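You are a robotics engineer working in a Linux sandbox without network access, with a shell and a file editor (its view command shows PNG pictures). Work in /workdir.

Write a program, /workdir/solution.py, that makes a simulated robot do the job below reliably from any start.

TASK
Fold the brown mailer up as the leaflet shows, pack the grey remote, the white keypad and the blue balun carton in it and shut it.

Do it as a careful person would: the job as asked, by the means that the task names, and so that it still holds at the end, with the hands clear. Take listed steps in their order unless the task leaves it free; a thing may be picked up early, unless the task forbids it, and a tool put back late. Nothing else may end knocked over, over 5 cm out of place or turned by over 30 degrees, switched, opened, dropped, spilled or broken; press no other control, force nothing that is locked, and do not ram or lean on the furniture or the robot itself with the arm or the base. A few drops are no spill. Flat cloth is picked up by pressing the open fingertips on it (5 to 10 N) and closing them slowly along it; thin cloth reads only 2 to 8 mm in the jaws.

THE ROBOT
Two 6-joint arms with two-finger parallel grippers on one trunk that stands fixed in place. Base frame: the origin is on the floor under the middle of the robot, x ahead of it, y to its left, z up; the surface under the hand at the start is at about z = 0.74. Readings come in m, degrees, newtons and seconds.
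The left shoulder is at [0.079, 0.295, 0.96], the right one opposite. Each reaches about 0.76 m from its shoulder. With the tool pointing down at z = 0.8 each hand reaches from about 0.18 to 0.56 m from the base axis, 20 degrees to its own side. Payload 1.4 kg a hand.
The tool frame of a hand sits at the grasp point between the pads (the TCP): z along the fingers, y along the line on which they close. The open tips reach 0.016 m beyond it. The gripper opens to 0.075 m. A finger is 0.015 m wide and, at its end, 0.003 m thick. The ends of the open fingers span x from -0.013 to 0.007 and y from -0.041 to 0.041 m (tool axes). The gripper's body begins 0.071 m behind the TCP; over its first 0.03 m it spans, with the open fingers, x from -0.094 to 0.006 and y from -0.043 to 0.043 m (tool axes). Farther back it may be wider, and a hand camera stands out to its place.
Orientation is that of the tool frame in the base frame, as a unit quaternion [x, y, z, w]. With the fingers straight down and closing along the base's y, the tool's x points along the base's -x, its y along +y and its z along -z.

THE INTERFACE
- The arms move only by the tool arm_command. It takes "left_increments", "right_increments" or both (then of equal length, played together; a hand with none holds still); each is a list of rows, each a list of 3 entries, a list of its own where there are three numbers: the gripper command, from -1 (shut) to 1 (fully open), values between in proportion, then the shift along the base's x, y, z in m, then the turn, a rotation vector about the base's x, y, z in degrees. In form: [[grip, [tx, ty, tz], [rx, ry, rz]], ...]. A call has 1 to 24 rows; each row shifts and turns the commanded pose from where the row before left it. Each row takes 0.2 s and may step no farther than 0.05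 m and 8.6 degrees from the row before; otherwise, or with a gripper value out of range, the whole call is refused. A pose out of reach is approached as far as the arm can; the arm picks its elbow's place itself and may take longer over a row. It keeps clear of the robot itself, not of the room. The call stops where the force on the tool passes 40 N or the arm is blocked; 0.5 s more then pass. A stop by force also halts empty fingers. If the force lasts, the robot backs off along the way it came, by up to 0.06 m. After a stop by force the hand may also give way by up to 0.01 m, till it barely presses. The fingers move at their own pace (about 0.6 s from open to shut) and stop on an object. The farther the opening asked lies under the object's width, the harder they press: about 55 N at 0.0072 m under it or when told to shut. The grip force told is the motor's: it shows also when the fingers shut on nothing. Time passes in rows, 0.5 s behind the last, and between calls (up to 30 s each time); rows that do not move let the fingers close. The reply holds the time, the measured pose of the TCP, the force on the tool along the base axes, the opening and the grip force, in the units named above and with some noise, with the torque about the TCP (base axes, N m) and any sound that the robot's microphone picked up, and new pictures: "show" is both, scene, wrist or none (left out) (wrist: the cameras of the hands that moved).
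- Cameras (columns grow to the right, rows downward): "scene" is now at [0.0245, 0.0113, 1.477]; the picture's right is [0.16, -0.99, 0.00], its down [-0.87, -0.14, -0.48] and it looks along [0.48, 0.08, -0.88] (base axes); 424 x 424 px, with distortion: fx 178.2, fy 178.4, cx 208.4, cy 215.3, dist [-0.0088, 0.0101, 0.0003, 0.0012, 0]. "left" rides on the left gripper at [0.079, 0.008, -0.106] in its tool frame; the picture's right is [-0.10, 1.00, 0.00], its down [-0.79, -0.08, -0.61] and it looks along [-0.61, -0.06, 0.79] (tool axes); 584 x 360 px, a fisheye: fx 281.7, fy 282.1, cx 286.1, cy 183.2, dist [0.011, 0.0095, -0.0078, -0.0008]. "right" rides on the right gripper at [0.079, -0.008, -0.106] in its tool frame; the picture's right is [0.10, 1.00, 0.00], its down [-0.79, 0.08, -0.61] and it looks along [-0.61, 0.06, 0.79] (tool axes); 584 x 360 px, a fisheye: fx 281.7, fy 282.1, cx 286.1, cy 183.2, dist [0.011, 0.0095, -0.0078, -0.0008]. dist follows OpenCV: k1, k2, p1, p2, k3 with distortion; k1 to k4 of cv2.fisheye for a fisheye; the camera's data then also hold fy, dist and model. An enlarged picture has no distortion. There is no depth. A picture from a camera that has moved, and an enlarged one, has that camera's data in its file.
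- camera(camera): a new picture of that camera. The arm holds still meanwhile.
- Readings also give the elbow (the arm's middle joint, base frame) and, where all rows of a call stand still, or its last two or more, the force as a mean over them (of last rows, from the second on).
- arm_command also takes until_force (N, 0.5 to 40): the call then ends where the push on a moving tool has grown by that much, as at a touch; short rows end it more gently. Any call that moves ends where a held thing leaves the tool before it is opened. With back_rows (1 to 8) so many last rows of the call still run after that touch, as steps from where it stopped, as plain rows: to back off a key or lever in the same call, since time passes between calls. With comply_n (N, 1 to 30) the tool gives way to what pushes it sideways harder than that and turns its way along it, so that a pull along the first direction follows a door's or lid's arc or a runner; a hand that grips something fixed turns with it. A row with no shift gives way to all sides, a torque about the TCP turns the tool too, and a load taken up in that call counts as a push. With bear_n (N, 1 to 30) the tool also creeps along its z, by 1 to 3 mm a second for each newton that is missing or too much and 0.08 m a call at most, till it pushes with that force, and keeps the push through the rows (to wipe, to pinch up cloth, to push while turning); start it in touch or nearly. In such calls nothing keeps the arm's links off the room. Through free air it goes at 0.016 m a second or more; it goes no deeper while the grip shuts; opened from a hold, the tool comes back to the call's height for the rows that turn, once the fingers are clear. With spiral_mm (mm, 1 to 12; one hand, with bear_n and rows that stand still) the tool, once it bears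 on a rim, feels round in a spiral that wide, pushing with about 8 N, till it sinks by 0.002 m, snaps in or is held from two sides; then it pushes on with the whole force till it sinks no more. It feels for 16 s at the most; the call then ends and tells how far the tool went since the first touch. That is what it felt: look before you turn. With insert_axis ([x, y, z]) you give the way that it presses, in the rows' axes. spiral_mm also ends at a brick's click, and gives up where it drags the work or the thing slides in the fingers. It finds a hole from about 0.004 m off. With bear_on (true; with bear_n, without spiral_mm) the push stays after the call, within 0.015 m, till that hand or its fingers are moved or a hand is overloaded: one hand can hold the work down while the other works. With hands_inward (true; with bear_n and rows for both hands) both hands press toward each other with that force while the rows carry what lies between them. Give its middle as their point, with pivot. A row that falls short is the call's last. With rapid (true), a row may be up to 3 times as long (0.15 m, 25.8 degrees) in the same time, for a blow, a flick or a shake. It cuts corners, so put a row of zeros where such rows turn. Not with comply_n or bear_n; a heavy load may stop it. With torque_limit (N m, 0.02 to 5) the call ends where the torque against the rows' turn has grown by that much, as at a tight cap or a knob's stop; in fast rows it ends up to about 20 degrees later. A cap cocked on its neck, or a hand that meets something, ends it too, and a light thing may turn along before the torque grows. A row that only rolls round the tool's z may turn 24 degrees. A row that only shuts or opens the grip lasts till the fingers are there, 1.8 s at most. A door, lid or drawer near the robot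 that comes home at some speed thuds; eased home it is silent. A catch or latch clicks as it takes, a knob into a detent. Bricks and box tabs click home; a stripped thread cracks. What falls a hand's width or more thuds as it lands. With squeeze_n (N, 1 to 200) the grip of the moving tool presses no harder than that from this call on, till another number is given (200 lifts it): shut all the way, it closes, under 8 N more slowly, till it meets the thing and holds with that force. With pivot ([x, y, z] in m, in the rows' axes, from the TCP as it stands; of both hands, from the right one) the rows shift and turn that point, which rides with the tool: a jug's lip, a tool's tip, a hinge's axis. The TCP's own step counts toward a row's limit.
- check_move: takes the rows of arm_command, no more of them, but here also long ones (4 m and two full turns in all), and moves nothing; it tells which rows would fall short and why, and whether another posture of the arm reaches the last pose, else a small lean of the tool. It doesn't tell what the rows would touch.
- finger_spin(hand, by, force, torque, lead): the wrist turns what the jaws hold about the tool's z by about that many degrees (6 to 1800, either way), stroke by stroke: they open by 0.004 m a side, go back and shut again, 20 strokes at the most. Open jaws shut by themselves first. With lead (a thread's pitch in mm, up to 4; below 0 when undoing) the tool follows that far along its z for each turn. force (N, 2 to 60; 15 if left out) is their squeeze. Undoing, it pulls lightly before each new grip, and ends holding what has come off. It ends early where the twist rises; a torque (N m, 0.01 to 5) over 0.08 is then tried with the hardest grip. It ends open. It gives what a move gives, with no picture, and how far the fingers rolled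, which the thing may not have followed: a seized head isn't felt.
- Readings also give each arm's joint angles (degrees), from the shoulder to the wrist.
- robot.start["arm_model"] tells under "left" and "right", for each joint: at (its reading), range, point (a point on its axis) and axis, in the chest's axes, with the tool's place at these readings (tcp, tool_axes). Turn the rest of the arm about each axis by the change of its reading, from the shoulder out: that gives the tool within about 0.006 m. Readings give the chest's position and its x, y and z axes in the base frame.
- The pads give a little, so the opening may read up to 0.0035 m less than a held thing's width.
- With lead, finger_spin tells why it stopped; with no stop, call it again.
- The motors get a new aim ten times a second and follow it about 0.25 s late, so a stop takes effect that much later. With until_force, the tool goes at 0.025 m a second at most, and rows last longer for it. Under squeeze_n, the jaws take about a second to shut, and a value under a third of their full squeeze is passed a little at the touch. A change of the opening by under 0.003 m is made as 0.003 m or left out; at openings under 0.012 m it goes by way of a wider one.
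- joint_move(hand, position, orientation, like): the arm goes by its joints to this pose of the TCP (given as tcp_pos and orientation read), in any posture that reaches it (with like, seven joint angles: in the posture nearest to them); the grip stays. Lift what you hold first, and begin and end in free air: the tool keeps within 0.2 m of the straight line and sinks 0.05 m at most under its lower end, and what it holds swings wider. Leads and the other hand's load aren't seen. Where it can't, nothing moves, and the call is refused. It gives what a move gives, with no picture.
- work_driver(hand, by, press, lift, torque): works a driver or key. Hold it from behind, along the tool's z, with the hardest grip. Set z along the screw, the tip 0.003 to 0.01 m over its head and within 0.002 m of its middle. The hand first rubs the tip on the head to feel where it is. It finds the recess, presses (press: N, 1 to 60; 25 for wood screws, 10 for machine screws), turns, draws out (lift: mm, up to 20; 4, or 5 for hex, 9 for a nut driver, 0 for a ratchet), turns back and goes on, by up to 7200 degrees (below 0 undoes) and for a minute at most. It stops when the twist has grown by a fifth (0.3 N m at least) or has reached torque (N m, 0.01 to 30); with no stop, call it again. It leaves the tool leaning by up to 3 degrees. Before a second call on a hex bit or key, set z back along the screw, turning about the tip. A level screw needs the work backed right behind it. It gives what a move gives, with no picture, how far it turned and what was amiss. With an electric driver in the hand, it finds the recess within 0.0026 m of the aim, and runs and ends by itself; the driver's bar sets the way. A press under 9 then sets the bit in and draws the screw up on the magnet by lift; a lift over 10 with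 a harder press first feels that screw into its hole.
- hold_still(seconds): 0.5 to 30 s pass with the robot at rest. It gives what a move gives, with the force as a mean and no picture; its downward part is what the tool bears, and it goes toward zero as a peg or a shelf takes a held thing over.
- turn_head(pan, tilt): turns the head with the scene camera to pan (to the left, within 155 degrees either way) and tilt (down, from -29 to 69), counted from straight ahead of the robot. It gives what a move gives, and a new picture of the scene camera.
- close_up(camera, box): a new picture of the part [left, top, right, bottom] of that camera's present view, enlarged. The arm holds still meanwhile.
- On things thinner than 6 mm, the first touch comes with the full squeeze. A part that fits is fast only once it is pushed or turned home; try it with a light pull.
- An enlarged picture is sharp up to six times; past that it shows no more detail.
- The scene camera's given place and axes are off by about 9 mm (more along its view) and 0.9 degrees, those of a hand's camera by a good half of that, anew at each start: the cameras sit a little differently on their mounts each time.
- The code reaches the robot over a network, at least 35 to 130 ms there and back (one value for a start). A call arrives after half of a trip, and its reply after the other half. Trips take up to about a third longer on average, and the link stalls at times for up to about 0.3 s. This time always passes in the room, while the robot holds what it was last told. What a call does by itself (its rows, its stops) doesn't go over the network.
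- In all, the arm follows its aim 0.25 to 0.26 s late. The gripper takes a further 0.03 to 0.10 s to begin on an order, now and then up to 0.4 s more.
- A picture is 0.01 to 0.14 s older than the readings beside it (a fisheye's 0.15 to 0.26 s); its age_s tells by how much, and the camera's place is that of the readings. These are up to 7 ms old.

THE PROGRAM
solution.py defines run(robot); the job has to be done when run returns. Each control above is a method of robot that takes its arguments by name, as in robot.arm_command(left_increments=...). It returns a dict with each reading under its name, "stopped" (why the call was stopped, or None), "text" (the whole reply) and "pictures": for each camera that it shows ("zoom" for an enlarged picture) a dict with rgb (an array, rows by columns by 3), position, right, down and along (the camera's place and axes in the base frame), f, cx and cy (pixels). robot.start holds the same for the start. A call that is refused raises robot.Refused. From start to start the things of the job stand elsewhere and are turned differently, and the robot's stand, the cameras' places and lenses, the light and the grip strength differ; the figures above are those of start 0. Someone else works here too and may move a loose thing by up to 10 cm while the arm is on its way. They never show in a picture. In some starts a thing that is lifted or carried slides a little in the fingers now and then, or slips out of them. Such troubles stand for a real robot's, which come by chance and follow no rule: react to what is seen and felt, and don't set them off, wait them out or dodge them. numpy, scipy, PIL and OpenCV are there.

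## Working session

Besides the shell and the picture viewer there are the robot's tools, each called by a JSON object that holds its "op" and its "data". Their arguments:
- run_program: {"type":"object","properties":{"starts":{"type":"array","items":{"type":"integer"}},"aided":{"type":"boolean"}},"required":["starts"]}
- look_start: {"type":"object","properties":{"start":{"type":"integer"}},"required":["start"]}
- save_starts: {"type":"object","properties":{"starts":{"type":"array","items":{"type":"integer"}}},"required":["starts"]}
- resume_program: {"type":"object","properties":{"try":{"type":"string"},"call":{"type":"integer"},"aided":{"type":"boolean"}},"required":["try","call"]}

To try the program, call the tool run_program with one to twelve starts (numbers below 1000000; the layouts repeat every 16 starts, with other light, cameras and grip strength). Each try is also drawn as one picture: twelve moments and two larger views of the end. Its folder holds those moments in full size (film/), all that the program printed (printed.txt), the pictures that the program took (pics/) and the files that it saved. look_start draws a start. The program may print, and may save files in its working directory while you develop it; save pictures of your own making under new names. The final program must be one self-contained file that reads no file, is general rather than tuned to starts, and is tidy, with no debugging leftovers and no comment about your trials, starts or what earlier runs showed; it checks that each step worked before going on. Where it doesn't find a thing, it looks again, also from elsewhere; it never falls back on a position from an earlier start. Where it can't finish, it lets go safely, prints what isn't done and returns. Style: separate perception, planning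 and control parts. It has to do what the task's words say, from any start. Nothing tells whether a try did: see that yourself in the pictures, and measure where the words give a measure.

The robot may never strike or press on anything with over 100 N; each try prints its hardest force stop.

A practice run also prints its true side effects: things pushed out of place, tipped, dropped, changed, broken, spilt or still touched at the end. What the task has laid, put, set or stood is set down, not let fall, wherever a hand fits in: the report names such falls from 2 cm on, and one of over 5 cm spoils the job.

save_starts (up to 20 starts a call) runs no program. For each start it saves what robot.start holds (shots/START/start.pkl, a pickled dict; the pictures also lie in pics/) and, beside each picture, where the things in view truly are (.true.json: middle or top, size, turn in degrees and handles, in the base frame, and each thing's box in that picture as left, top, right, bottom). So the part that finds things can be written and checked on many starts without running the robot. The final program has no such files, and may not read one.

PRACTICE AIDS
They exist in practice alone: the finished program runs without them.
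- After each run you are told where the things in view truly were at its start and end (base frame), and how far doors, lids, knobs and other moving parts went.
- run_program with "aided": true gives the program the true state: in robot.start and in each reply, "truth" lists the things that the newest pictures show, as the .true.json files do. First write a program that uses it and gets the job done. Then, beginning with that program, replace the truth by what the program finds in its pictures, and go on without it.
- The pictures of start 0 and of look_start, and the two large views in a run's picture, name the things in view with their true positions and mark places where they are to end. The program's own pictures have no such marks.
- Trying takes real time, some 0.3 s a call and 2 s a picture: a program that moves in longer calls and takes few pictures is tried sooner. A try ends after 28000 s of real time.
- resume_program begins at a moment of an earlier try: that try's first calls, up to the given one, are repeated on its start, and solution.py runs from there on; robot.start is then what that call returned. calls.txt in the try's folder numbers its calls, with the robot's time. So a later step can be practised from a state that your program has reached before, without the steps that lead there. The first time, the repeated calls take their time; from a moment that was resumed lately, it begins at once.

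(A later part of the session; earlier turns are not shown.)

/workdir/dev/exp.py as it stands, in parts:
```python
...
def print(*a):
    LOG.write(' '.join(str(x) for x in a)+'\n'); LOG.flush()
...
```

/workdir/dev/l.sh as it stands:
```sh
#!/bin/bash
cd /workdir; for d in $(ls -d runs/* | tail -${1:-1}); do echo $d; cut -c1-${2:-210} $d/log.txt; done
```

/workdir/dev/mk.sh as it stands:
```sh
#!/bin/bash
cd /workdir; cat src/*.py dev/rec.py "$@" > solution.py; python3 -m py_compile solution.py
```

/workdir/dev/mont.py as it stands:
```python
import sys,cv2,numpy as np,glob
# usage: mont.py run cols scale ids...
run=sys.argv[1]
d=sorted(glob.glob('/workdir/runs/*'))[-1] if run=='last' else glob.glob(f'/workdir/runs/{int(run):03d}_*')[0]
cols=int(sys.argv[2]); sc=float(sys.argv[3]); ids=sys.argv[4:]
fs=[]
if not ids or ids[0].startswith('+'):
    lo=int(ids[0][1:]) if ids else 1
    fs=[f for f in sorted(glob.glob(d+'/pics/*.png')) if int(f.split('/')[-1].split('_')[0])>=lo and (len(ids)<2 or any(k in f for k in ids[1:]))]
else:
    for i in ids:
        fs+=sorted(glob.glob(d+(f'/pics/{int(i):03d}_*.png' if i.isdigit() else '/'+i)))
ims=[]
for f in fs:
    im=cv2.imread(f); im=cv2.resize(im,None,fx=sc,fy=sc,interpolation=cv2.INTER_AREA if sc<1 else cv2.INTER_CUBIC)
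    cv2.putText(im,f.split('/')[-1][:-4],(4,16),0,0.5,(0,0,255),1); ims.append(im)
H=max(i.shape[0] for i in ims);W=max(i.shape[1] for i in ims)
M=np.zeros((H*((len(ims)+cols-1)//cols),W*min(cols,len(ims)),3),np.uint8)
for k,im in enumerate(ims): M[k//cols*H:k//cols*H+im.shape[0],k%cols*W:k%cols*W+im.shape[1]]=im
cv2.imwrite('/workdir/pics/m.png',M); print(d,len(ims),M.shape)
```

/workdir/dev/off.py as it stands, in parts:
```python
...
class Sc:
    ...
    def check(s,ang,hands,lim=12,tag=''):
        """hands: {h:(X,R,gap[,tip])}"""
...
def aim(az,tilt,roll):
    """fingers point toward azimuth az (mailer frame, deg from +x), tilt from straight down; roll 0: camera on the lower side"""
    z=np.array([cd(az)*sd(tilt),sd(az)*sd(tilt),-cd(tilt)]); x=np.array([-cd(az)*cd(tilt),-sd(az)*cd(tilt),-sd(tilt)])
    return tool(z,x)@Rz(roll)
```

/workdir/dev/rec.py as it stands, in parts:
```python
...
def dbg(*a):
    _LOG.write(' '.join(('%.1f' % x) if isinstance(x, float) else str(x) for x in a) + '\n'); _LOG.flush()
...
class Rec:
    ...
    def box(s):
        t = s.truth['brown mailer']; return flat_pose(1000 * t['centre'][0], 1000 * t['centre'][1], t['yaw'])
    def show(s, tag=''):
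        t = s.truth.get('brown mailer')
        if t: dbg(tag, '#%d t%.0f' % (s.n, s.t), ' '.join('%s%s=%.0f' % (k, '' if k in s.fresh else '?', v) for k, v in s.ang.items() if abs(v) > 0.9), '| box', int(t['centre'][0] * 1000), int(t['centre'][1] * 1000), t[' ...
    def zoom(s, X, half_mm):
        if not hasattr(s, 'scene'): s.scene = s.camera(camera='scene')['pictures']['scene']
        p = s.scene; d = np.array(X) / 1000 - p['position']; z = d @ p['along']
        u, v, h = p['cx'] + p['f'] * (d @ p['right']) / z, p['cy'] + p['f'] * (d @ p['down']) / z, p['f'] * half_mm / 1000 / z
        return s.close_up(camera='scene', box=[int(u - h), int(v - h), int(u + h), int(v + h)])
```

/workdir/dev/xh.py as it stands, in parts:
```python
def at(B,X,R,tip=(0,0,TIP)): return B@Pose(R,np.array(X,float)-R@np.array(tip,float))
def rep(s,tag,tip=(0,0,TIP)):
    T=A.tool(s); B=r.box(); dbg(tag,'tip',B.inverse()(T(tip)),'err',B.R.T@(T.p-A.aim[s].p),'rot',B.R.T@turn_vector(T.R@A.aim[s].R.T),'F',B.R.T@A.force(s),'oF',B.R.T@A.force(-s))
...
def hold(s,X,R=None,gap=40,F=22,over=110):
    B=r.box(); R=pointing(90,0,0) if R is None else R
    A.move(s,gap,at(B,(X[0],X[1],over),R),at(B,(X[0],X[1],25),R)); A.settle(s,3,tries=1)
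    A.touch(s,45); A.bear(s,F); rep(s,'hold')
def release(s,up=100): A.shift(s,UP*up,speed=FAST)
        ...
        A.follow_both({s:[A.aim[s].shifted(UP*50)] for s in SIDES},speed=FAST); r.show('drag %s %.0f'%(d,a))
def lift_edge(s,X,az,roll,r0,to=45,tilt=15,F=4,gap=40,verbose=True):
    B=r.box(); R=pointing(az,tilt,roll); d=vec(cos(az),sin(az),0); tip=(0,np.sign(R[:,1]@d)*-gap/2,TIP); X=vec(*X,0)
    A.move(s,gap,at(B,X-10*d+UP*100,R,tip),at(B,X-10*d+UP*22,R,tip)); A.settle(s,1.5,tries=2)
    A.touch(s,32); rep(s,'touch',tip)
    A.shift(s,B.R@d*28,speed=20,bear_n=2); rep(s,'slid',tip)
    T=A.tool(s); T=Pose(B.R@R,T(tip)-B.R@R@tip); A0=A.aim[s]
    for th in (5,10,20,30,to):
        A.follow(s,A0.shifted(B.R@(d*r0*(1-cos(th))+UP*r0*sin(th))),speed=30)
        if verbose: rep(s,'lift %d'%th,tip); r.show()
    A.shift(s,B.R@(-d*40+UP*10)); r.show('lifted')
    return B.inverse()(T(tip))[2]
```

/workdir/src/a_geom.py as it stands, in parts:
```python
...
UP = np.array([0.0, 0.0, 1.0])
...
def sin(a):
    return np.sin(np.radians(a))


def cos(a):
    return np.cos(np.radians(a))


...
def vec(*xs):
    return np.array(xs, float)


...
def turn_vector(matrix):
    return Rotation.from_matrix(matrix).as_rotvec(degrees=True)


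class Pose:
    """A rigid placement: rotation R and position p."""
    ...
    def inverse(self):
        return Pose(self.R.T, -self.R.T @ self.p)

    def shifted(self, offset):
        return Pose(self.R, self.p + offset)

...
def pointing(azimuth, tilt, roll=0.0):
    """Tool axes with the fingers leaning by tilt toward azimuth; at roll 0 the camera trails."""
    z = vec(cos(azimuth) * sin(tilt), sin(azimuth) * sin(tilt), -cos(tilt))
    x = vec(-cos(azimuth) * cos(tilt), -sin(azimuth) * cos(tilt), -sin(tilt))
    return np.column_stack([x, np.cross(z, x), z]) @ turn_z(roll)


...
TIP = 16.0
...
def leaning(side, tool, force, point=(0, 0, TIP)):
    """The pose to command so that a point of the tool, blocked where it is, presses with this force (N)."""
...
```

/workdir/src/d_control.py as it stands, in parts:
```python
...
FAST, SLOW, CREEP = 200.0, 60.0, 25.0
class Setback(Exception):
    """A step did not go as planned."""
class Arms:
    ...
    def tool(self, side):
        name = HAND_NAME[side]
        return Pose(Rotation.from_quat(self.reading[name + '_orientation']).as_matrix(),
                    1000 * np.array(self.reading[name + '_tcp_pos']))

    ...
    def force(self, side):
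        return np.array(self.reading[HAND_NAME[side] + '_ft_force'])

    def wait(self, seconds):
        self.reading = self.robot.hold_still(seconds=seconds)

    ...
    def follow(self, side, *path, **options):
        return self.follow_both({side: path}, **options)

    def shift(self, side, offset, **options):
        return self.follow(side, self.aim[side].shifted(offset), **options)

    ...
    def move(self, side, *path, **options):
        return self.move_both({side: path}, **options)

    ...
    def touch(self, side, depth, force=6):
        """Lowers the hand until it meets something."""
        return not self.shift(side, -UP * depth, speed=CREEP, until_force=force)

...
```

{"op": "resume_program", "data": {"try": "028_start8", "call": 48, "aided": true}}

```text
start 8: the program ran to its end; ended at 173 s after 85 calls; force stops 0; side effects: spares box is still touched; picture: runs/030_start8/film.png
truly, at the start (base frame, m): brown mailer middle [0.404, -0.056, 0.741], turned -81.0 degrees; grey remote middle [0.433, 0.285, 0.748], turned -63.0 degrees; brown mailer inside top [0.408, -0.055, 0.743], turned -81.0 degrees; white keypad middle [0.31, -0.368, 0.748], turned 151.0 degrees; blue balun carton middle [0.486, -0.356, 0.748], turned 136.0 degrees; brown mailer left front ear middle [0.298, 0.049, 0.741], turned to -0.0 degrees (shut 90.0, open 0.0); brown mailer right front ear middle [0.334, -0.188, 0.741], turned to -0.0 degrees (shut 90.0, open 0.0); brown mailer left outer wall middle [0.384, 0.075, 0.741], turned to -0.0 degrees (shut 90.0, open 0.0); brown mailer left wall top middle [0.378, 0.111, 0.741], turned to 0.0 degrees (shut 90.0, open 0.0); brown mailer front wall middle [0.315, -0.069, 0.741], turned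 to 0.0 degrees (shut 90.0, open 0.0); brown mailer right wall top middle [0.429, -0.223, 0.741], turned to 0.0 degrees (shut 90.0, open 0.0); brown mailer right inner wall middle [0.435, -0.259, 0.741], turned to 0.0 degrees (shut 90.0, open 0.0); brown mailer left inner wall middle [0.372, 0.147, 0.741], turned to 0.0 degrees (shut 90.0, open 0.0); brown mailer right outer wall middle [0.424, -0.186, 0.741], turned to -0.0 degrees (shut 90.0, open 0.0); brown mailer left back ear middle [0.473, 0.076, 0.741], turned to 0.0 degrees (shut 90.0, open 0.0); brown mailer right back ear middle [0.509, -0.161, 0.741], turned to 0.0 degrees (shut 90.0, open 0.0)
truly, at the end (base frame, m): brown mailer middle [0.399, -0.006, 0.741], turned -88.0 degrees; grey remote middle [0.433, 0.285, 0.748], turned -63.0 degrees; brown mailer inside top [0.403, -0.006, 0.743], turned -88.0 degrees; white keypad middle [0.31, -0.368, 0.748], turned 151.0 degrees; blue balun carton middle [0.486, -0.356, 0.748], turned 136.0 degrees; brown mailer right inner wall middle [0.407, -0.211, 0.743], turned to 1.2 degrees (shut 90.0, open 0.0); brown mailer back wall middle [0.489, -0.003, 0.741], turned to 0.0 degrees (shut 90.0, open 0.0); brown mailer right wall top middle [0.406, -0.175, 0.742], turned to 1.2 degrees (shut 90.0, open 0.0); brown mailer left outer wall middle [0.394, 0.126, 0.741], turned to 0.0 degrees (shut 90.0, open 0.0); brown mailer left back ear middle [0.483, 0.117, 0.742], turned to 0.1 degrees (shut 90.0, open 0.0); brown mailer front wall middle [0.31, -0.01, 0.742], turned to 0.0 degrees (shut 90.0, open 0.0); brown mailer right outer wall middle [0.404, -0.138, 0.742], turned to 0.2 degrees (shut 90.0, open 0.0); brown mailer left wall top middle [0.392, 0.163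, 0.742], turned to 0.0 degrees (shut 90.0, open 0.0); brown mailer left front ear middle [0.306, 0.11, 0.742], turned to 0.0 degrees (shut 90.0, open 0.0); brown mailer lid middle [0.578, 0.001, 0.742], turned to -0.0 degrees (shut 90.0, open 0.0); brown mailer right back ear middle [0.493, -0.123, 0.742], turned to 0.0 degrees (shut 90.0, open 0.0)
truly, parts that move: brown mailer left front ear turns from 90 (shut) to 0 (open) degrees: -0 at the start, -0 to 0.1 on the way, 0 at the end; brown mailer right front ear turns from 90 (shut) to 0 (open) degrees: -0 at the start, -0 to 9.1 on the way, 1.1 at the end; brown mailer left outer wall turns from 90 (shut) to 0 (open) degrees: -0 at the start, -0 to -0 on the way, 0 at the end; brown mailer left wall top turns from 90 (shut) to 0 (open) degrees: 0 at the start, 0 to 0.1 on the way, 0 at the end; brown mailer front wall turns from 90 (shut) to 0 (open) degrees: 0 at the start, 0 to 0.1 on the way, 0 at the end; brown mailer right wall top turns from 90 (shut) to 0 (open) degrees: 0 at the start, 0 to 1.4 on the way, 1.2 at the end; brown mailer right inner wall turns from 90 (shut) to 0 (open) degrees: 0 at the start, 0 to 1.2 on the way, 1.2 at the end; brown mailer left inner wall turns from 90 (shut) to 0 (open) degrees: 0 at the start, 0 to 0 on the way, 0 at the end
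```

```bash
cd /workdir; dev/l.sh
```

```text
runs/030_start8
tilt 20 gap 75 pre 8 v 15 | [156.3   0.4] [151.2   0.2] F [6.3 5.2] | [151.2   2.7] [1.4] [143.1   9.9] [0.7]
tilt 20 gap 75 pre 14 v 15 | [157.1   0.9] [151.1   0.5] F [8.8 9.9] | [150.9   2.3] [1.6] [150.5   8.1] [8.1]
tilt 12 gap 75 pre 8 v 15 | [161.    0.5] [152.5   0.7] F [5.4 1.8] | [152.3   3.6] [2.7] [148.7  10.3] [0.6]
tilt 12 gap 75 pre 14 v 15 | [157.6   0.6] [151.8   0.6] F [10.1  2.8] | [151.6   4.4] [3.6] [150.8   9.4] [9.1]
tilt 6 gap 75 pre 10 v 15 | [162.6   1.1] [153.1   2.4] F [5.6 1.2] | [148.6   6. ] [0.1] [146.1  11.5] [0.1]
tilt 20 gap 0 pre 10 v 15 | [152.9  -0. ] [151.2  -0.3] F [11.5 14.6] | [150.5   0.5] [0.1] [139.1   8.9] [1.1]
tilt 10 gap 0 pre 10 v 15 | [159.9  -0.1] [152.9  -0.3] F [5.9 8.1] | [152.5   1.8] [1.6] [145.5   9.5] [0.5]
tilt 30 gap 0 pre 10 v 15 | [152.5   1. ] [148.5   0.1] F [19.3 22.5] | [148.6   1.1] [0.4] [148.6   3.4] [1.5]
tilt 20 gap 75 pre 8 v 15 | [250.8   2. ] [237.    2.5] F [ 1.6 -1. ] | [237.1   5.2] [0.0, -0.0, -0.0] [236.4   9.8] [0.0, -0.0, -0.0]
tilt 20 gap 75 pre 16 v 15 | [246.1   1.4] [235.4   1. ] F [5.9 4.9] | [235.2   2.7] [0.4, -0.0, -0.0] [224.5  10.7] [0.4, 0.6, 0.6]
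tilt 10 gap 75 pre 10 v 15 | [250.2   0.4] [237.8   0.7] F [2.8 1.8] | [237.4   3.4] [1.2, 0.6, 0.6] [237.1   9.4] [3.1, 1.4, 1.1]
tilt 20 gap 0 pre 10 v 15 | [244.2   2.1] [236.2   1.3] F [7. 6.] | [236.1   2.7] [0.4, 1.1, 1.2] [235.8   7.7] [2.4, 1.2, 1.2]
```

```bash
cd /workdir; cat > dev/x5.py <<'E'
def trial(X,tilt,F,v,gap=75,roll=90,key='fearR',s=1):
    B=r.box()
    R=pointing(180,tilt,roll); d=vec(-1,0,0); tip=(0,np.sign(R[:,1]@d)*-gap/2,TIP); X=vec(*X,0)
    A.move(s,gap,at(B,X-9*d+UP*30,R,tip)); A.move(s,at(B,X-9*d+UP*10,R,tip))
    A.touch(s,32,force=3); L=lambda: B.inverse()(A.tool(s)(tip))[::2]; t0=L()
    A.shift(s,B.R@d*22,speed=25)
    T=Pose(B.R@R,A.tool(s)(tip)-B.R@R@tip)
    A.follow(s,leaning(s,T,B.R@(F*d-UP),tip),speed=30); t1=L(); f=B.R.T@A.force(s); rot=B.R.T@turn_vector(A.tool(s).R@T.R.T)
    A.shift(s,B.R@vec(0,0,12),speed=v); t2=L(); a=[r.ang.get(k_) for k_ in key.split()]
    A.shift(s,B.R@(-d*35),speed=100)
    dbg('tilt',tilt,'F',F,'v',v,'|',t0,t1,'F',f[::2],'rot',rot[1],'|',t2,a,'OK' if t1[0]-t2[0]<4 else '--')
def body():
    for v in (15,60):
      for tilt in (6,10,15,20):
        for F in (4,7,10): trial((146.5,-85),tilt,F,v)
E
dev/mk.sh dev/xh.py dev/x5.py
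```

```text
(no output)
```

{"op": "resume_program", "data": {"try": "028_start8", "call": 48, "aided": true}}

```text
start 8: the program ran to its end; ended at 262 s after 169 calls; force stops 0; side effects: spares box is still touched; picture: runs/031_start8/film.png
truly, at the start (base frame, m): brown mailer middle [0.404, -0.056, 0.741], turned -81.0 degrees; grey remote middle [0.433, 0.285, 0.748], turned -63.0 degrees; brown mailer inside top [0.408, -0.055, 0.743], turned -81.0 degrees; white keypad middle [0.31, -0.368, 0.748], turned 151.0 degrees; blue balun carton middle [0.486, -0.356, 0.748], turned 136.0 degrees; brown mailer left front ear middle [0.298, 0.049, 0.741], turned to -0.0 degrees (shut 90.0, open 0.0); brown mailer right front ear middle [0.334, -0.188, 0.741], turned to -0.0 degrees (shut 90.0, open 0.0); brown mailer left outer wall middle [0.384, 0.075, 0.741], turned to -0.0 degrees (shut 90.0, open 0.0); brown mailer left wall top middle [0.378, 0.111, 0.741], turned to 0.0 degrees (shut 90.0, open 0.0); brown mailer front wall middle [0.315, -0.069, 0.741], turned to 0.0 degrees (shut 90.0, open 0.0); brown mailer right wall top middle [0.429, -0.223, 0.741], turned to 0.0 degrees (shut 90.0, open 0.0); brown mailer right inner wall middle [0.435, -0.259, 0.741], turned to 0.0 degrees (shut 90.0, open 0.0); brown mailer left inner wall middle [0.372, 0.147, 0.741], turned to 0.0 degrees (shut 90.0, open 0.0); brown mailer right outer wall middle [0.424, -0.186, 0.741], turned to -0.0 degrees (shut 90.0, open 0.0); brown mailer left back ear middle [0.473, 0.076, 0.741], turned to 0.0 degrees (shut 90.0, open 0.0); brown mailer right back ear middle [0.509, -0.161, 0.741], turned to 0.0 degrees (shut 90.0, open 0.0)
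truly, at the end (base frame, m): brown mailer middle [0.399, -0.006, 0.741], turned -88.0 degrees; grey remote middle [0.433, 0.285, 0.748], turned -63.0 degrees; brown mailer inside top [0.403, -0.006, 0.743], turned -88.0 degrees; white keypad middle [0.31, -0.368, 0.748], turned 151.0 degrees; blue balun carton middle [0.486, -0.356, 0.748], turned 136.0 degrees; brown mailer right front ear middle [0.314, -0.129, 0.742], turned to 1.2 degrees (shut 90.0, open 0.0); brown mailer back wall middle [0.489, -0.003, 0.741], turned to 0.0 degrees (shut 90.0, open 0.0); brown mailer right outer wall middle [0.403, -0.138, 0.742], turned to 0.0 degrees (shut 90.0, open 0.0); brown mailer left outer wall middle [0.394, 0.126, 0.741], turned to 0.0 degrees (shut 90.0, open 0.0); brown mailer left back ear middle [0.483, 0.117, 0.742], turned to 0.1 degrees (shut 90.0, open 0.0); brown mailer right wall top middle [0.404, -0.175, 0.742], turned to -0.0 degrees (shut 90.0, open 0.0); brown mailer front wall middle [0.309, -0.009, 0.741], turned to -0.0 degrees (shut 90.0, open 0.0); brown mailer right inner wall middle [0.406, -0.211, 0.742], turned to -0.0 degrees (shut 90.0, open 0.0); brown mailer left wall top middle [0.393, 0.163, 0.742], turned to 0.0 degrees (shut 90.0, open 0.0); brown mailer left front ear middle [0.306, 0.111, 0.742], turned to 0.0 degrees (shut 90.0, open 0.0); brown mailer lid middle [0.577, 0.0, 0.742], turned to -0.0 degrees (shut 90.0, open 0.0)
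truly, parts that move: brown mailer left front ear turns from 90 (shut) to 0 (open) degrees: -0 at the start, -0 to 0.1 on the way, 0 at the end; brown mailer right front ear turns from 90 (shut) to 0 (open) degrees: -0 at the start, -0 to 12.5 on the way, 1.2 at the end; brown mailer left outer wall turns from 90 (shut) to 0 (open) degrees: -0 at the start, -0 to -0 on the way, 0 at the end; brown mailer left wall top turns from 90 (shut) to 0 (open) degrees: 0 at the start, 0 to 0.1 on the way, 0 at the end; brown mailer front wall turns from 90 (shut) to 0 (open) degrees: 0 at the start, 0 to 0.1 on the way, -0 at the end; brown mailer right wall top turns from 90 (shut) to 0 (open) degrees: 0 at the start, 0 to 0 on the way, -0 at the end; brown mailer right inner wall turns from 90 (shut) to 0 (open) degrees: 0 at the start, 0 to 0 on the way, -0 at the end; brown mailer left inner wall turns from 90 (shut) to 0 (open) degrees: 0 at the start, 0 to 0 on the way, 0 at the end
```

```bash
cd /workdir; dev/l.sh
```

```text
runs/031_start8
tilt 6 F 4 v 15 | [160.    1.1] [153.    1.2] F [-0.6 -2.1] rot -0.5 | [151.9  10.8] [11.0] OK
tilt 6 F 7 v 15 | [157.5   1.1] [152.6   1.8] F [ 1.  -2.8] rot -0.6 | [151.4  12. ] [11.9] OK
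tilt 6 F 10 v 15 | [158.9   0.9] [151.7   1.6] F [ 3.5 -2.1] rot -0.3 | [150.6  11.2] [10.9] OK
tilt 10 F 4 v 15 | [158.6   0.7] [152.2   1. ] F [-0.2 -2.5] rot -0.6 | [145.6  12.5] [-0.0] --
tilt 10 F 7 v 15 | [159.6   0.9] [151.9   1.7] F [ 2.  -1.7] rot -0.5 | [150.6  12.3] [12.5] OK
tilt 10 F 10 v 15 | [159.2   0.9] [151.    2.7] F [ 3.1 -2.4] rot -0.3 | [130.9  13.8] [1.1] --
tilt 15 F 4 v 15 | [156.    0.7] [151.7   0.4] F [-0.3  2.2] rot -0.6 | [144.7  11. ] [0.3] --
tilt 15 F 7 v 15 | [158.2   0.7] [150.9   0.7] F [3.5 1.1] rot -1.0 | [136.8  12.4] [1.2] --
tilt 15 F 10 v 15 | [158.5   0.8] [150.7   0.9] F [ 3.4 -0.1] rot -0.4 | [149.1  11.4] [12.3] OK
tilt 20 F 4 v 15 | [155.6   0.8] [150.8   0.7] F [0.9 0.4] rot -0.5 | [143.6  11.2] [-0.0] --
tilt 20 F 7 v 15 | [157.3   0.8] [150.1   0.8] F [1.2 1. ] rot -0.9 | [137.7  13.1] [0.0] --
tilt 20 F 10 v 15 | [157.6   0.6] [149.3   1.9] F [ 3.1 -3.3] rot -0.0 | [131.3  15.6] [0.9] --
tilt 6 F 4 v 60 | [161.8   1.2] [152.1   2.7] F [-0.1 -1.9] rot -0.9 | [143.   11.6] [0.1] --
tilt 6 F 7 v 60 | [158.6   1. ] [149.4   4. ] F [-0.1  2. ] rot 0.4 | [136.6  13.6] [-0.0] --
tilt 6 F 10 v 60 | [159.5   0.9] [133.4   4.2] F [-2.5 -2. ] rot 4.1 | [128.2  14.7] [-0.0] --
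tilt 10 F 4 v 60 | [158.2   0.7] [151.8   1.7] F [ 0.1 -2.8] rot -0.6 | [145.1  12.4] [0.4] --
tilt 10 F 7 v 60 | [158.    0.9] [151.4   0.9] F [ 2.9 -0.2] rot -0.8 | [150.2  10.4] [10.6] OK
tilt 10 F 10 v 60 | [160.    0.7] [150.6   1.7] F [ 3.9 -2.5] rot -0.6 | [149.4  11.8] [12.2] OK
tilt 15 F 4 v 60 | [155.9   0.6] [151.    0.9] F [ 0.3 -0.7] rot -0.6 | [142.5  12.3] [0.2] --
tilt 15 F 7 v 60 | [157.5   0.8] [150.5   1.5] F [ 1.7 -3. ] rot -0.8 | [138.7  12.9] [0.1] --
tilt 15 F 10 v 60 | [158.2   0.8] [149.9   0.6] F [3.8 3.3] rot -0.3 | [148.7   9.5] [10.1] OK
tilt 20 F 4 v 60 | [156.3   0.7] [150.2   0.7] F [1.  0.2] rot -0.8 | [142.4  12.2] [-0.0] --
tilt 20 F 7 v 60 | [157.3   0.9] [149.8   1.7] F [ 2.2 -1.9] rot -0.9 | [138.1  14. ] [1.2] --
tilt 20 F 10 v 60 | [157.6  12.1] [118.9  21.7] F [-0.9 -2.1] rot 4.2 | [116.6  32. ] [1.2] OK
```

```bash
cd /workdir; cat > dev/t5.py <<'E'
exec(open('/workdir/dev/off.py').read())
S=Sc(0.40)
for name,H in (('A',((-60,30,3),aim(60,0,0),40)),('B',((-70,30,3),aim(90,0,0),40)),('C',((-60,30,3),aim(30,15,-40),40))):
    print(name)
    for th,X,R,gap in ((0,(60,-125,0),aim(90,8,-90),75),(40,(60,-106,35),aim(90,8,-90),75),(90,(60,-58,45),aim(90,8,-90),75),(90,(60,-58,45),aim(160,25,0),0),(148,(60,-15,28),aim(160,25,0),0)):
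        tip=(0,-np.sign(R[1,1])*gap/2,16)
        S.check({'front':th},{'left':H,'right':(X,R,gap,tip)},tag=str(th))
print(aim(90,8,-90))
E
python3 dev/t5.py
```

```text
A
0 | l q[33 60 64 55 90  3] tip/base:0 | r q[ 51  36 112  27  96 -39] tip/front:1 | arms 38 (finger,finger)
40 | l q[33 60 64 55 90  3] tip/base:0 | r q[ 49  33 106  35  96 -41] tip/front:-0 | arms 25 (rail,finger)
90 | l q[33 60 64 55 90  3] tip/base:0 | r q[ 44  38  96  41  96 -46] tip/front:0 | arms 9 (motor,finger)
90 | l q[33 60 64 55 90  3] tip/base:0 | r q[ 37  23 122  14  77 -30] tip/front:-1 finger/front:-1 | arms 57 (wrist,rail)
148 | l q[33 60 64 55 90  3] tip/base:0 | r q[ 33  31 113  15  75 -34] tip/front:-1 | arms 38 (rail,finger)
B
0 | l q[29 58 70 52 90 29] tip/base:0 | r q[ 51  36 112  27  96 -39] tip/front:1 | arms 13 (cam,rail)
40 | l q[29 58 70 52 90 29] tip/base:0 | r q[ 49  33 106  35  96 -41] tip/front:-0 | arms 11 (cam,rail)
90 | l q[29 58 70 52 90 29] tip/base:0 | r q[ 44  38  96  41  96 -46] tip/front:0 | arms 10 (cam,finger)
90 | l q[29 58 70 52 90 29] tip/base:0 | r q[ 37  23 122  14  77 -30] tip/front:-1 finger/front:-1 | arms 46 (cam,rail)
148 | l q[29 58 70 52 90 29] tip/base:0 | r q[ 33  31 113  15  75 -34] tip/front:-1 | arms 45 (cam,rail)
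C
0 | l q[29 48 90 30 82 10] tip/base:-1 | r q[ 51  36 112  27  96 -39] tip/front:1 | arms 33 (finger,finger)
40 | l q[29 48 90 30 82 10] tip/base:-1 | r q[ 49  33 106  35  96 -41] tip/front:-0 | arms 23 (rail,finger)
90 | l q[29 48 90 30 82 10] tip/base:-1 | r q[ 44  38  96  41  96 -46] tip/front:0 | arms 14 (rail,finger)
90 | l q[29 48 90 30 82 10] tip/base:-1 | r q[ 37  23 122  14  77 -30] tip/front:-1 finger/front:-1 | arms 75 (rail,finger)
148 | l q[29 48 90 30 82 10] tip/base:-1 | r q[ 33  31 113  15  75 -34] tip/front:-1 | arms 52 (finger,finger)
[[ 1.  -0.   0. ]
 [-0.  -1.   0.1]
 [-0.  -0.1 -1. ]]
```

```bash
cd /workdir; python3 - <<'E'
s=open('dev/xh.py').read()
s=s[:s.index('def lift_edge')]+'''
def lift_edge(s,X,az,roll,r0,tilt=8,F=8,gap=75,rise=14,over=60):
    B=r.box(); R=pointing(az,tilt,roll); d=vec(cos(az),sin(az),0); tip=(0,np.sign(R[:,1]@d)*-gap/2,TIP); X=vec(*X,0)
    L=lambda: B.inverse()(A.tool(s)(tip))
    A.move(s,gap,at(B,X-11*d+UP*over,R,tip)); A.move(s,at(B,X-11*d+UP*14,R,tip))
    A.touch(s,32); t0=L(); T=Pose(B.R@R,A.tool(s)(tip)-B.R@R@tip)
    A.follow(s,leaning(s,T,-4*UP,tip),leaning(s,T.shifted(B.R@d*16),B.R@(3*d-4*UP),tip),speed=25); t1=L()
    T=Pose(B.R@R,A.tool(s)(tip)-B.R@R@tip); T.p[2]=min(T.p[2],(B(t0)-B.R@R@tip)[2])
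    A.follow(s,leaning(s,T,B.R@(F*d-4*UP),tip),speed=30); t2=L(); f=B.R.T@A.force(s)
    A.follow(s,leaning(s,T.shifted(UP*rise),B.R@(F*d+UP),tip),speed=30); t3=L()
    ok=(t3-t2)@d<5
    dbg('edge tilt',tilt,'F',F,t0,t1,t2,'F',f,t3,'OK' if ok else '--'); r.show()
    return ok,t0[2],R,tip
'''
open('dev/xh.py','w').write(s)
E
cat > dev/x5.py <<'E'
def body():
    release(-1,40); hold(-1,(-55,30),pointing(60,0,0),F=28,over=40)
    B=r.box()
    for tilt,F in ((8,10),(6,14),(8,18)):
        ok,z0,R,tip=lift_edge(1,(50,-123),90,-90,67,tilt,F,over=100)
        if ok: break
        A.shift(1,B.R@vec(0,-40,20))
    if not ok: return
    for th in (20,30,45,60):
        A.follow(1,leaning(1,at(B,(50,-56.5-66*cos(th),z0+66*sin(th)-th/6),R,tip),B.R@vec(0,F*(1-th/70),1),tip),speed=30); rep(1,th,tip); r.show()
    r.zoom(B((0,-80,0)),130)
E
dev/mk.sh dev/xh.py dev/x5.py
```

```text
(no output)
```

{"op": "resume_program", "data": {"try": "028_start8", "call": 48, "aided": true}}

```text
start 8: the program crashed; ended at 109 s after 23 calls; force stops 0; side effects: spares box is still touched; picture: runs/032_start8/film.png
truly, at the start (base frame, m): brown mailer middle [0.404, -0.056, 0.741], turned -81.0 degrees; grey remote middle [0.433, 0.285, 0.748], turned -63.0 degrees; brown mailer inside top [0.408, -0.055, 0.743], turned -81.0 degrees; white keypad middle [0.31, -0.368, 0.748], turned 151.0 degrees; blue balun carton middle [0.486, -0.356, 0.748], turned 136.0 degrees; brown mailer left front ear middle [0.298, 0.049, 0.741], turned to -0.0 degrees (shut 90.0, open 0.0); brown mailer right front ear middle [0.334, -0.188, 0.741], turned to -0.0 degrees (shut 90.0, open 0.0); brown mailer left outer wall middle [0.384, 0.075, 0.741], turned to -0.0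 degrees (shut 90.0, open 0.0); brown mailer left wall top middle [0.378, 0.111, 0.741], turned to 0.0 degrees (shut 90.0, open 0.0); brown mailer front wall middle [0.315, -0.069, 0.741], turned to 0.0 degrees (shut 90.0, open 0.0); brown mailer right wall top middle [0.429, -0.223, 0.741], turned to 0.0 degrees (shut 90.0, open 0.0); brown mailer right inner wall middle [0.435, -0.259, 0.741], turned to 0.0 degrees (shut 90.0, open 0.0); brown mailer left inner wall middle [0.372, 0.147, 0.741], turned to 0.0 degrees (shut 90.0, open 0.0); brown mailer right outer wall middle [0.424, -0.186, 0.741], turned to -0.0 degrees (shut 90.0, open 0.0); brown mailer left back ear middle [0.473, 0.076, 0.741], turned to 0.0 degrees (shut 90.0, open 0.0); brown mailer right back ear middle [0.509, -0.161, 0.741], turned to 0.0 degrees (shut 90.0, open 0.0)
truly, at the end (base frame, m): brown mailer middle [0.4, -0.007, 0.741], turned -87.0 degrees; grey remote middle [0.433, 0.285, 0.748], turned -63.0 degrees; brown mailer inside top [0.404, -0.006, 0.743], turned -87.0 degrees; blue balun carton middle [0.486, -0.356, 0.748], turned 136.0 degrees; brown mailer front wall middle [0.31, -0.011, 0.742], turned to 0.0 degrees (shut 90.0, open 0.0); brown mailer back wall middle [0.49, -0.002, 0.741], turned to 0.0 degrees (shut 90.0, open 0.0); brown mailer left back ear middle [0.483, 0.118, 0.742], turned to 0.1 degrees (shut 90.0, open 0.0); brown mailer left outer wall middle [0.394, 0.125, 0.741], turned to 0.0 degrees (shut 90.0, open 0.0); brown mailer right front ear middle [0.317, -0.131, 0.742], turned to 0.0 degrees (shut 90.0, open 0.0); brown mailer left wall top middle [0.392, 0.162, 0.742], turned to 0.0 degrees (shut 90.0, open 0.0); brown mailer right outer wall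 middle [0.406, -0.138, 0.741], turned to 0.0 degrees (shut 90.0, open 0.0); brown mailer left front ear middle [0.306, 0.109, 0.742], turned to 0.1 degrees (shut 90.0, open 0.0); brown mailer left lid wing middle [0.573, 0.114, 0.742], turned to 0.0 degrees (shut 90.0, open 0.0); brown mailer left inner wall middle [0.39, 0.198, 0.742], turned to 0.0 degrees (shut 90.0, open 0.0); brown mailer lid middle [0.578, 0.002, 0.742], turned to -0.0 degrees (shut 90.0, open 0.0); brown mailer right wall top middle [0.408, -0.175, 0.742], turned to 0.0 degrees (shut 90.0, open 0.0)
truly, parts that move: brown mailer left front ear turns from 90 (shut) to 0 (open) degrees: -0 at the start, -0 to 0.1 on the way, 0.1 at the end; brown mailer right front ear turns from 90 (shut) to 0 (open) degrees: -0 at the start, -0 to -0 on the way, 0 at the end; brown mailer left outer wall turns from 90 (shut) to 0 (open) degrees: -0 at the start, -0 to -0 on the way, 0 at the end; brown mailer left wall top turns from 90 (shut) to 0 (open) degrees: 0 at the start, 0 to 0.1 on the way, 0 at the end; brown mailer front wall turns from 90 (shut) to 0 (open) degrees: 0 at the start, 0 to 10.9 on the way, 0 at the end; brown mailer right wall top turns from 90 (shut) to 0 (open) degrees: 0 at the start, 0 to 0 on the way, 0 at the end; brown mailer right inner wall turns from 90 (shut) to 0 (open) degrees: 0 at the start, 0 to 0 on the way, 0 at the end; brown mailer left inner wall turns from 90 (shut) to 0 (open) degrees: 0 at the start, 0 to 0 on the way, 0 at the end
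Traceback (most recent call last):
  File "solution.py", line 324, in run
    try: body()
         ~~~~^^
  File "solution.py", line 368, in body
    r.zoom(B((0,-80,0)),130)
    ~~~~~~^^^^^^^^^^^^^^^^^^
  File "solution.py", line 315, in zoom
    p = s.scene; d = np.array(X) / 1000 - p['position']; z = d @ p['along']
                                          ~^^^^^^^^^^^^
TypeError: 'function' object is not subscriptable
```

```bash
cd /workdir; dev/l.sh
```

```text
runs/032_start8
hold tip [-54.9  30.2  -1.5] err [-1.  -2.2 -6.2] rot [-0.8 -0.1 -0.1] F [ 1.2  2.3 27.1] oF [-0.4  0.2  0.8]
edge tilt 8 F 10 [  54.  -134.2    1.1] [  51.5 -119.1    0.9] [  51.5 -118.2    1.3] F [ 4.4 -8.2  1.6] [  52.  -106.8   15. ] --
 #12 t95  | box 400 -6 -88.0 
edge tilt 6 F 14 [  55.9 -140.7    1.6] [  52.1 -119.9    1.6] [  52.2 -116.9    2.3] F [  3.1 -11.3   1.2] [  52.1 -115.5   14.6] OK
 #19 t105 front=11 | box 400 -6 -87.0 
20 tip [ 46.5 -98.   21.2] err [-2.  -2.6 -2.9] rot [-0.9  0.5 -0. ] F [-1.1  0.9 -2.6] oF [ 0.3  2.9 27.3]
 #20 t106  | box 400 -7 -87.0 
30 tip [ 45.8 -94.2  28.8] err [-2.6  0.7 -2.8] rot [0.3 0.6 0.1] F [-0.4  0.6 -2.9] oF [-1.3  2.1 27.1]
 #21 t107  | box 400 -7 -87.0 
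45 tip [ 46.  -89.5  39.8] err [-2.1  2.  -1.8] rot [ 0.8  0.6 -0.1] F [-0.2 -0.6 -3.5] oF [ 0.2  2.2 27.4]
 #22 t108  | box 400 -7 -87.0 
  NOTE 23 right hand out of reach, approached as far as the arm can : row 2 (row 2: the arm would meet the other arm; short by 0.005 m and 1.0 degrees)
60 tip [ 46.1 -89.6  41.4] err [0. 0. 0.] rot [0. 0. 0.] F [ 0.5 -1.7 -1.8] oF [-0.5  2.9 27.1]
 #23 t109  | box 400 -7 -87.0 
```

```bash
cd /workdir; sed -i "s/if not hasattr(s, 'scene')/if 'scene' not in s.__dict__/" dev/rec.py; cat >> dev/xh.py <<'E'
def lift_ear(s,e,to=50):
    B=r.box(); d=vec(-s,0,0)
    for tilt,F in ((8,8),(5,9),(11,11),(8,12)):
        ok,z0,R,tip=lift_edge(s,(s*146.5,e*85),90+90*s,90*s,52,tilt,F,over=70)
        if ok: break
        A.shift(s,B.R@vec(s*40,0,20),speed=FAST)
    if not ok: raise Setback('ear')
    T=Pose(B.R@R,A.tool(s)(tip)-B.R@R@tip)
    A.follow(s,leaning(s,T.shifted(B.R@(3*d+8*UP)),B.R@(F*d+UP),tip),leaning(s,T.shifted(B.R@(12*d+18*UP)),B.R@(F/2*d+UP),tip),T.shifted(B.R@(26*d+16*UP)),speed=30); rep(s,'ear',tip); r.show()
    A.shift(s,B.R@vec(s*50,0,10),speed=FAST); r.show('let go')
E
cat > dev/x5.py <<'E'
def body():
    B=r.box(); s=1; e=-1
    lift_ear(s,e)
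    R=pointing(180,58,90)
    A.move(s,0,at(B,(185,e*103,45),R)); A.move(s,at(B,(170,e*103,14),R)); rep(s,'ready')
    A.touch(s,35); rep(s,'touch'); z0=B.inverse()(A.tool(s)((0,0,TIP)))[2]; r.zoom(B((120,-80,0)),100)
    for x in (140,115,105,95,85,75,65):
        A.follow(s,leaning(s,at(B,(x,e*103,z0+1),R),B.R@vec(-2,0,0)),speed=30); rep(s,x); r.show()
    r.zoom(B((120,-80,0)),100)
    for th in (20,40,60):
        A.follow(s,leaning(s,at(B,(65,e*(56.5+47*cos(th)),z0+47*sin(th)),R),B.R@vec(0,0,0)),speed=30); rep(s,th); r.show()
    r.zoom(B((120,-80,0)),100)
E
dev/mk.sh dev/xh.py dev/x5.py
```

```text
(no output)
```

{"op": "resume_program", "data": {"try": "028_start8", "call": 48, "aided": true}}

```text
start 8: the program ran to its end; ended at 105 s after 26 calls; force stops 0; side effects: spares box is still touched; picture: runs/033_start8/film.png
truly, at the start (base frame, m): brown mailer middle [0.404, -0.056, 0.741], turned -81.0 degrees; grey remote middle [0.433, 0.285, 0.748], turned -63.0 degrees; brown mailer inside top [0.408, -0.055, 0.743], turned -81.0 degrees; white keypad middle [0.31, -0.368, 0.748], turned 151.0 degrees; blue balun carton middle [0.486, -0.356, 0.748], turned 136.0 degrees; brown mailer left front ear middle [0.298, 0.049, 0.741], turned to -0.0 degrees (shut 90.0, open 0.0); brown mailer right front ear middle [0.334, -0.188, 0.741], turned to -0.0 degrees (shut 90.0, open 0.0); brown mailer left outer wall middle [0.384, 0.075, 0.741], turned to -0.0 degrees (shut 90.0, open 0.0); brown mailer left wall top middle [0.378, 0.111, 0.741], turned to 0.0 degrees (shut 90.0, open 0.0); brown mailer front wall middle [0.315, -0.069, 0.741], turned to 0.0 degrees (shut 90.0, open 0.0); brown mailer right wall top middle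 [0.429, -0.223, 0.741], turned to 0.0 degrees (shut 90.0, open 0.0); brown mailer right inner wall middle [0.435, -0.259, 0.741], turned to 0.0 degrees (shut 90.0, open 0.0); brown mailer left inner wall middle [0.372, 0.147, 0.741], turned to 0.0 degrees (shut 90.0, open 0.0); brown mailer right outer wall middle [0.424, -0.186, 0.741], turned to -0.0 degrees (shut 90.0, open 0.0); brown mailer left back ear middle [0.473, 0.076, 0.741], turned to 0.0 degrees (shut 90.0, open 0.0); brown mailer right back ear middle [0.509, -0.161, 0.741], turned to 0.0 degrees (shut 90.0, open 0.0)
truly, at the end (base frame, m): brown mailer middle [0.399, -0.006, 0.741], turned -88.0 degrees; grey remote middle [0.433, 0.285, 0.748], turned -63.0 degrees; brown mailer inside top [0.403, -0.006, 0.743], turned -88.0 degrees; white keypad middle [0.31, -0.368, 0.748], turned 151.0 degrees; blue balun carton middle [0.486, -0.356, 0.748], turned 136.0 degrees; brown mailer back wall middle [0.49, -0.003, 0.741], turned to 0.0 degrees (shut 90.0, open 0.0); brown mailer right front ear middle [0.316, -0.13, 0.743], turned to 2.7 degrees (shut 90.0, open 0.0); brown mailer front wall middle [0.31, -0.01, 0.741], turned to -0.0 degrees (shut 90.0, open 0.0); brown mailer left outer wall middle [0.394, 0.126, 0.741], turned to 0.0 degrees (shut 90.0, open 0.0); brown mailer left back ear middle [0.483, 0.117, 0.742], turned to 0.1 degrees (shut 90.0, open 0.0); brown mailer right outer wall middle [0.405, -0.138, 0.741], turned to 0.0 degrees (shut 90.0, open 0.0); brown mailer right wall top middle [0.406, -0.175, 0.742], turned to 0.0 degrees (shut 90.0, open 0.0); brown mailer left wall top middle [0.392, 0.162, 0.742], turned to 0.0 degrees (shut 90.0, open 0.0); brown mailer left front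 ear middle [0.306, 0.11, 0.742], turned to 0.1 degrees (shut 90.0, open 0.0); brown mailer lid middle [0.578, 0.001, 0.742], turned to -0.0 degrees (shut 90.0, open 0.0); brown mailer right back ear middle [0.493, -0.123, 0.742], turned to 0.0 degrees (shut 90.0, open 0.0)
truly, parts that move: brown mailer left front ear turns from 90 (shut) to 0 (open) degrees: -0 at the start, -0 to 0.1 on the way, 0.1 at the end; brown mailer right front ear turns from 90 (shut) to 0 (open) degrees: -0 at the start, -0 to 12 on the way, 2.7 at the end; brown mailer left outer wall turns from 90 (shut) to 0 (open) degrees: -0 at the start, -0 to -0 on the way, 0 at the end; brown mailer left wall top turns from 90 (shut) to 0 (open) degrees: 0 at the start, 0 to 0.1 on the way, 0 at the end; brown mailer front wall turns from 90 (shut) to 0 (open) degrees: 0 at the start, 0 to 0.1 on the way, -0 at the end; brown mailer right wall top turns from 90 (shut) to 0 (open) degrees: 0 at the start, 0 to 0 on the way, 0 at the end; brown mailer right inner wall turns from 90 (shut) to 0 (open) degrees: 0 at the start, 0 to 0 on the way, -0 at the end; brown mailer left inner wall turns from 90 (shut) to 0 (open) degrees: 0 at the start, 0 to 0 on the way, 0 at the end
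```

```bash
cd /workdir; dev/l.sh; python3 dev/mont.py last 3 1 +49 zoom
```

```text
runs/033_start8
edge tilt 8 F 8 [162.7 -93.6   0.9] [152.4 -92.6   0.5] [152.2 -92.6   0.7] F [2.1 3.6 1.9] [150.7 -92.1  12. ] OK
 #7 t86 fearR=12 | box 400 -6 -88.0 
ear tip [121.3 -86.9  27.4] err [-3.2  3.9 -0. ] rot [ 0.8  0.8 -0.1] F [ 4.3 -4.1  1.1] oF [-0.7  1.9 23.9]
 #8 t87 fearR=3 | box 399 -6 -88.0 
let go #9 t88 fearR=3 | box 399 -6 -88.0 
ready tip [ 169.7 -105.1   17.8] err [-0.2 -2.9  3.5] rot [0.6 1.  1.2] F [ 0.1 -0.7  2.2] oF [-0.7  0.4 23.7]
touch tip [ 166.6 -101.     7.8] err [0. 0. 0.] rot [0. 0. 0.] F [ 1.6  1.3 -2.7] oF [-0.5  1.1 24. ]
140 tip [ 139.6 -104.6   10.9] err [ 1.1 -2.4  0.1] rot [0.7 0.1 0.7] F [ 2.5  2.7 -4. ] oF [-0.9  1.4 23.6]
 #15 t94 fearR=3 | box 399 -6 -88.0 
115 tip [ 115.4 -104.2   10.6] err [ 1.8 -1.9 -0.1] rot [0.7 0.1 0.6] F [ 2.1  3.  -3.5] oF [-0.9  1.1 23.7]
 #16 t96 fearR=3 | box 399 -6 -88.0 
105 tip [ 105.5 -104.5   10.1] err [ 1.8 -2.1 -0.6] rot [0.7 0.1 0.7] F [ 1.   2.6 -4.8] oF [-1.6  1.4 23.9]
 #17 t97 fearR=3 | box 399 -6 -88.0 
95 tip [  94.9 -104.    10.9] err [ 1.2 -1.5  0.3] rot [0.7 0.1 0.7] F [ 1.7  1.9 -3.8] oF [-0.3  1.  23.4]
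 #18 t98 fearR=3 | box 399 -6 -88.0 
85 tip [  86.1 -104.6   10.6] err [ 2.3 -2.1  0. ] rot [0.7 0.  0.7] F [ 2.2  2.5 -2.4] oF [-1.3  1.4 22.6]
 #19 t99 fearR=3 | box 399 -6 -88.0 
75 tip [  75.3 -105.    10.8] err [ 1.6 -2.5  0.3] rot [0.7 0.  0.7] F [ 1.1  1.3 -2.2] oF [-1.3  1.3 23.2]
 #20 t100 fearR=3 | box 399 -6 -88.0 
65 tip [  64.4 -103.6   11.9] err [ 0.6 -1.1  1.4] rot [0.8 0.1 0.7] F [0.7 1.  1.4] oF [-1.1  1.9 23.5]
 #21 t101 fearR=3 | box 399 -6 -88.0 
20 tip [ 64.2 -98.5  24. ] err [-0.8  1.1  0. ] rot [1.1 0.3 0.5] F [-0.3 -0.8 -3.3] oF [-0.7  1.5 24.2]
 #23 t102 fearR=3 | box 399 -6 -88.0 
40 tip [ 65.6 -89.9  37.1] err [ 0.5  1.6 -0.9] rot [ 1.1 -0.1  0.4] F [-1.6 -1.2 -3.1] oF [-1.9  0.9 22.6]
 #24 t103 fearR=3 | box 399 -6 -88.0 
60 tip [ 65.8 -77.8  47.7] err [ 0.7  1.1 -0.8] rot [ 1.  -0.2  0.3] F [-2.3 -0.  -3.8] oF [-1.2  1.1 24.4]
 #25 t104 fearR=3 | box 399 -6 -88.0 
/workdir/runs/033_start8 3 (424, 1272, 3)
```

View /workdir/pics/m.png

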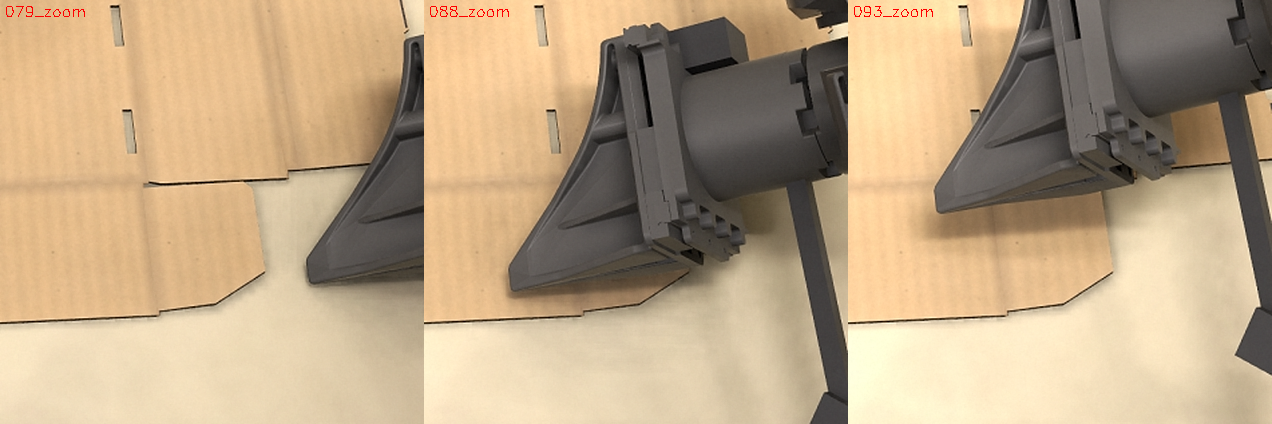

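```bash
cd /workdir; tail -28 runs/015_start5/log.txt | cut -c1-130; python3 - <<'E'
s=open('dev/xh.py').read()
s=s[:s.index('def lift_edge')]+'''
def lift_edge(s,X,az,roll,r0,tilt=8,F=8,gap=75,angles=(10,),over=60,verbose=False):
    B=r.box(); R=pointing(az,tilt,roll); d=vec(cos(az),sin(az),0); tip=(0,np.sign(R[:,1]@d)*-gap/2,TIP); X=vec(*X,0)
    L=lambda: B.inverse()(A.tool(s)(tip))
    A.move(s,gap,at(B,X-11*d+UP*over,R,tip)); A.move(s,at(B,X-11*d+UP*14,R,tip))
    A.touch(s,32,force=9); t0=L(); T=Pose(B.R@R,A.tool(s)(tip)-B.R@R@tip)
    A.follow(s,leaning(s,T,-4*UP,tip),leaning(s,T.shifted(B.R@d*18),B.R@(3*d-4*UP),tip),speed=25); t1=L()
    T=Pose(B.R@R,A.tool(s)(tip)-B.R@R@tip); T.p[2]=min(T.p[2],(B(t0)-B.R@R@tip)[2])
    A.follow(s,leaning(s,T,B.R@(F*d-4*UP),tip),speed=30); t2=L(); f=B.R.T@A.force(s); out=[]
    for a in angles:
        radial=d*cos(a)-UP*sin(a); X=r0*(d-radial)
        A.follow(s,leaning(s,T.shifted(B.R@X),B.R@(F*radial+1.5*UP),tip),speed=30); sink=(L()-t2-X)@radial
        out.append('%d:%.0f(%.1f)'%(a,max(r.ang.values()),sink))
        if sink>6: break
    dbg('edge tilt',tilt,'F',F,t0,t1,t2,'F',f,*out)
    return sink<=6
'''
open('dev/xh.py','w').write(s)
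E
cat > dev/x5.py <<'E'
def body():
    B=r.box(); s=1; e=-1
    for tilt,F in ((8,8),(8,12),(8,16),(4,12),(4,16),(12,16)):
        ok=lift_edge(s,(146.5,e*85),180,90,52,tilt,F,angles=(8,12,16,20,25,30,36,42))
        A.shift(s,B.R@vec(50,0,20),speed=FAST); r.show('let go')
        R=pointing(180,8,90); tip=(0,-37.5,16); A.move(s,at(B,(135,-85,60),R,tip),at(B,(135,-85,2),R,tip)); A.wait(3); A.shift(s,UP*30); r.show('flat')
E
dev/mk.sh dev/xh.py dev/x5.py
```

```text
   {'right inner wall': 6.6, 'right wall top': 19.2} [0.373, -0.007, 0.741] -83.0 0
   {'right outer wall': 55.4, 'right inner wall': 8.0, 'right wall top': 21.1} [0.373, -0.007, 0.741] -83.0 0
60 [125.   -3.8  60. ] [ 4.4 -7.   2.4]
   {'right outer wall': 66.5, 'right inner wall': 8.0, 'right wall top': 21.1} [0.373, -0.007, 0.741] -83.0 0
   {'right outer wall': 30.2, 'right inner wall': 7.8, 'right wall top': 20.3} [0.373, -0.007, 0.741] -83.0 0
90 [101.9  -1.4  54.1] [ 5.1 -3.4 -4.3]
   {'right outer wall': 86.3, 'right inner wall': 7.7, 'right wall top': 19.8} [0.373, -0.007, 0.741] -83.0 0
   {'right outer wall': 40.8, 'right inner wall': 7.7, 'right wall top': 19.8} [0.373, -0.007, 0.741] -83.0 0
90 [102.   -2.6  54. ] [ 5.1 -3.6 -4.1]
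   {'right outer wall': 86.5, 'right inner wall': 7.7, 'right wall top': 19.8} [0.373, -0.007, 0.741] -83.0 0
   {'right outer wall': 43.5, 'right inner wall': 7.7, 'right wall top': 19.8} [0.373, -0.008, 0.741] -83.0 0
110 [82.1 -2.6 53. ] [ 5.3 -3.  -3.8]
   {'right outer wall': 107.7, 'right inner wall': 7.6, 'right wall top': 19.7} [0.373, -0.008, 0.741] -83.0 0
   {'right outer wall': 52.8, 'right inner wall': 7.6, 'right wall top': 19.7} [0.373, -0.008, 0.741] -83.0 0
130 [65.2 -2.7 46.6] [ 2.7 -2.9  0. ]
   {'right outer wall': 128.1, 'right inner wall': 7.6, 'right wall top': 19.7} [0.373, -0.008, 0.741] -83.0 0
   {'right outer wall': 64.8, 'right inner wall': 7.6, 'right wall top': 19.7} [0.373, -0.008, 0.741] -83.0 0
150 [53.4 -5.7 39.8] [ -1.9 -13.1   8.4]
   {'right outer wall': 140.3, 'right inner wall': 7.5, 'right wall top': 15.7} [0.373, -0.008, 0.741] -83.0 0
   {'right outer wall': 74.0, 'right inner wall': 7.5, 'right wall top': 16.5} [0.373, -0.008, 0.741] -83.0 0
   {'right outer wall': 74.0, 'right inner wall': 7.5, 'right wall top': 16.5} [0.373, -0.008, 0.741] -83.0 0
```

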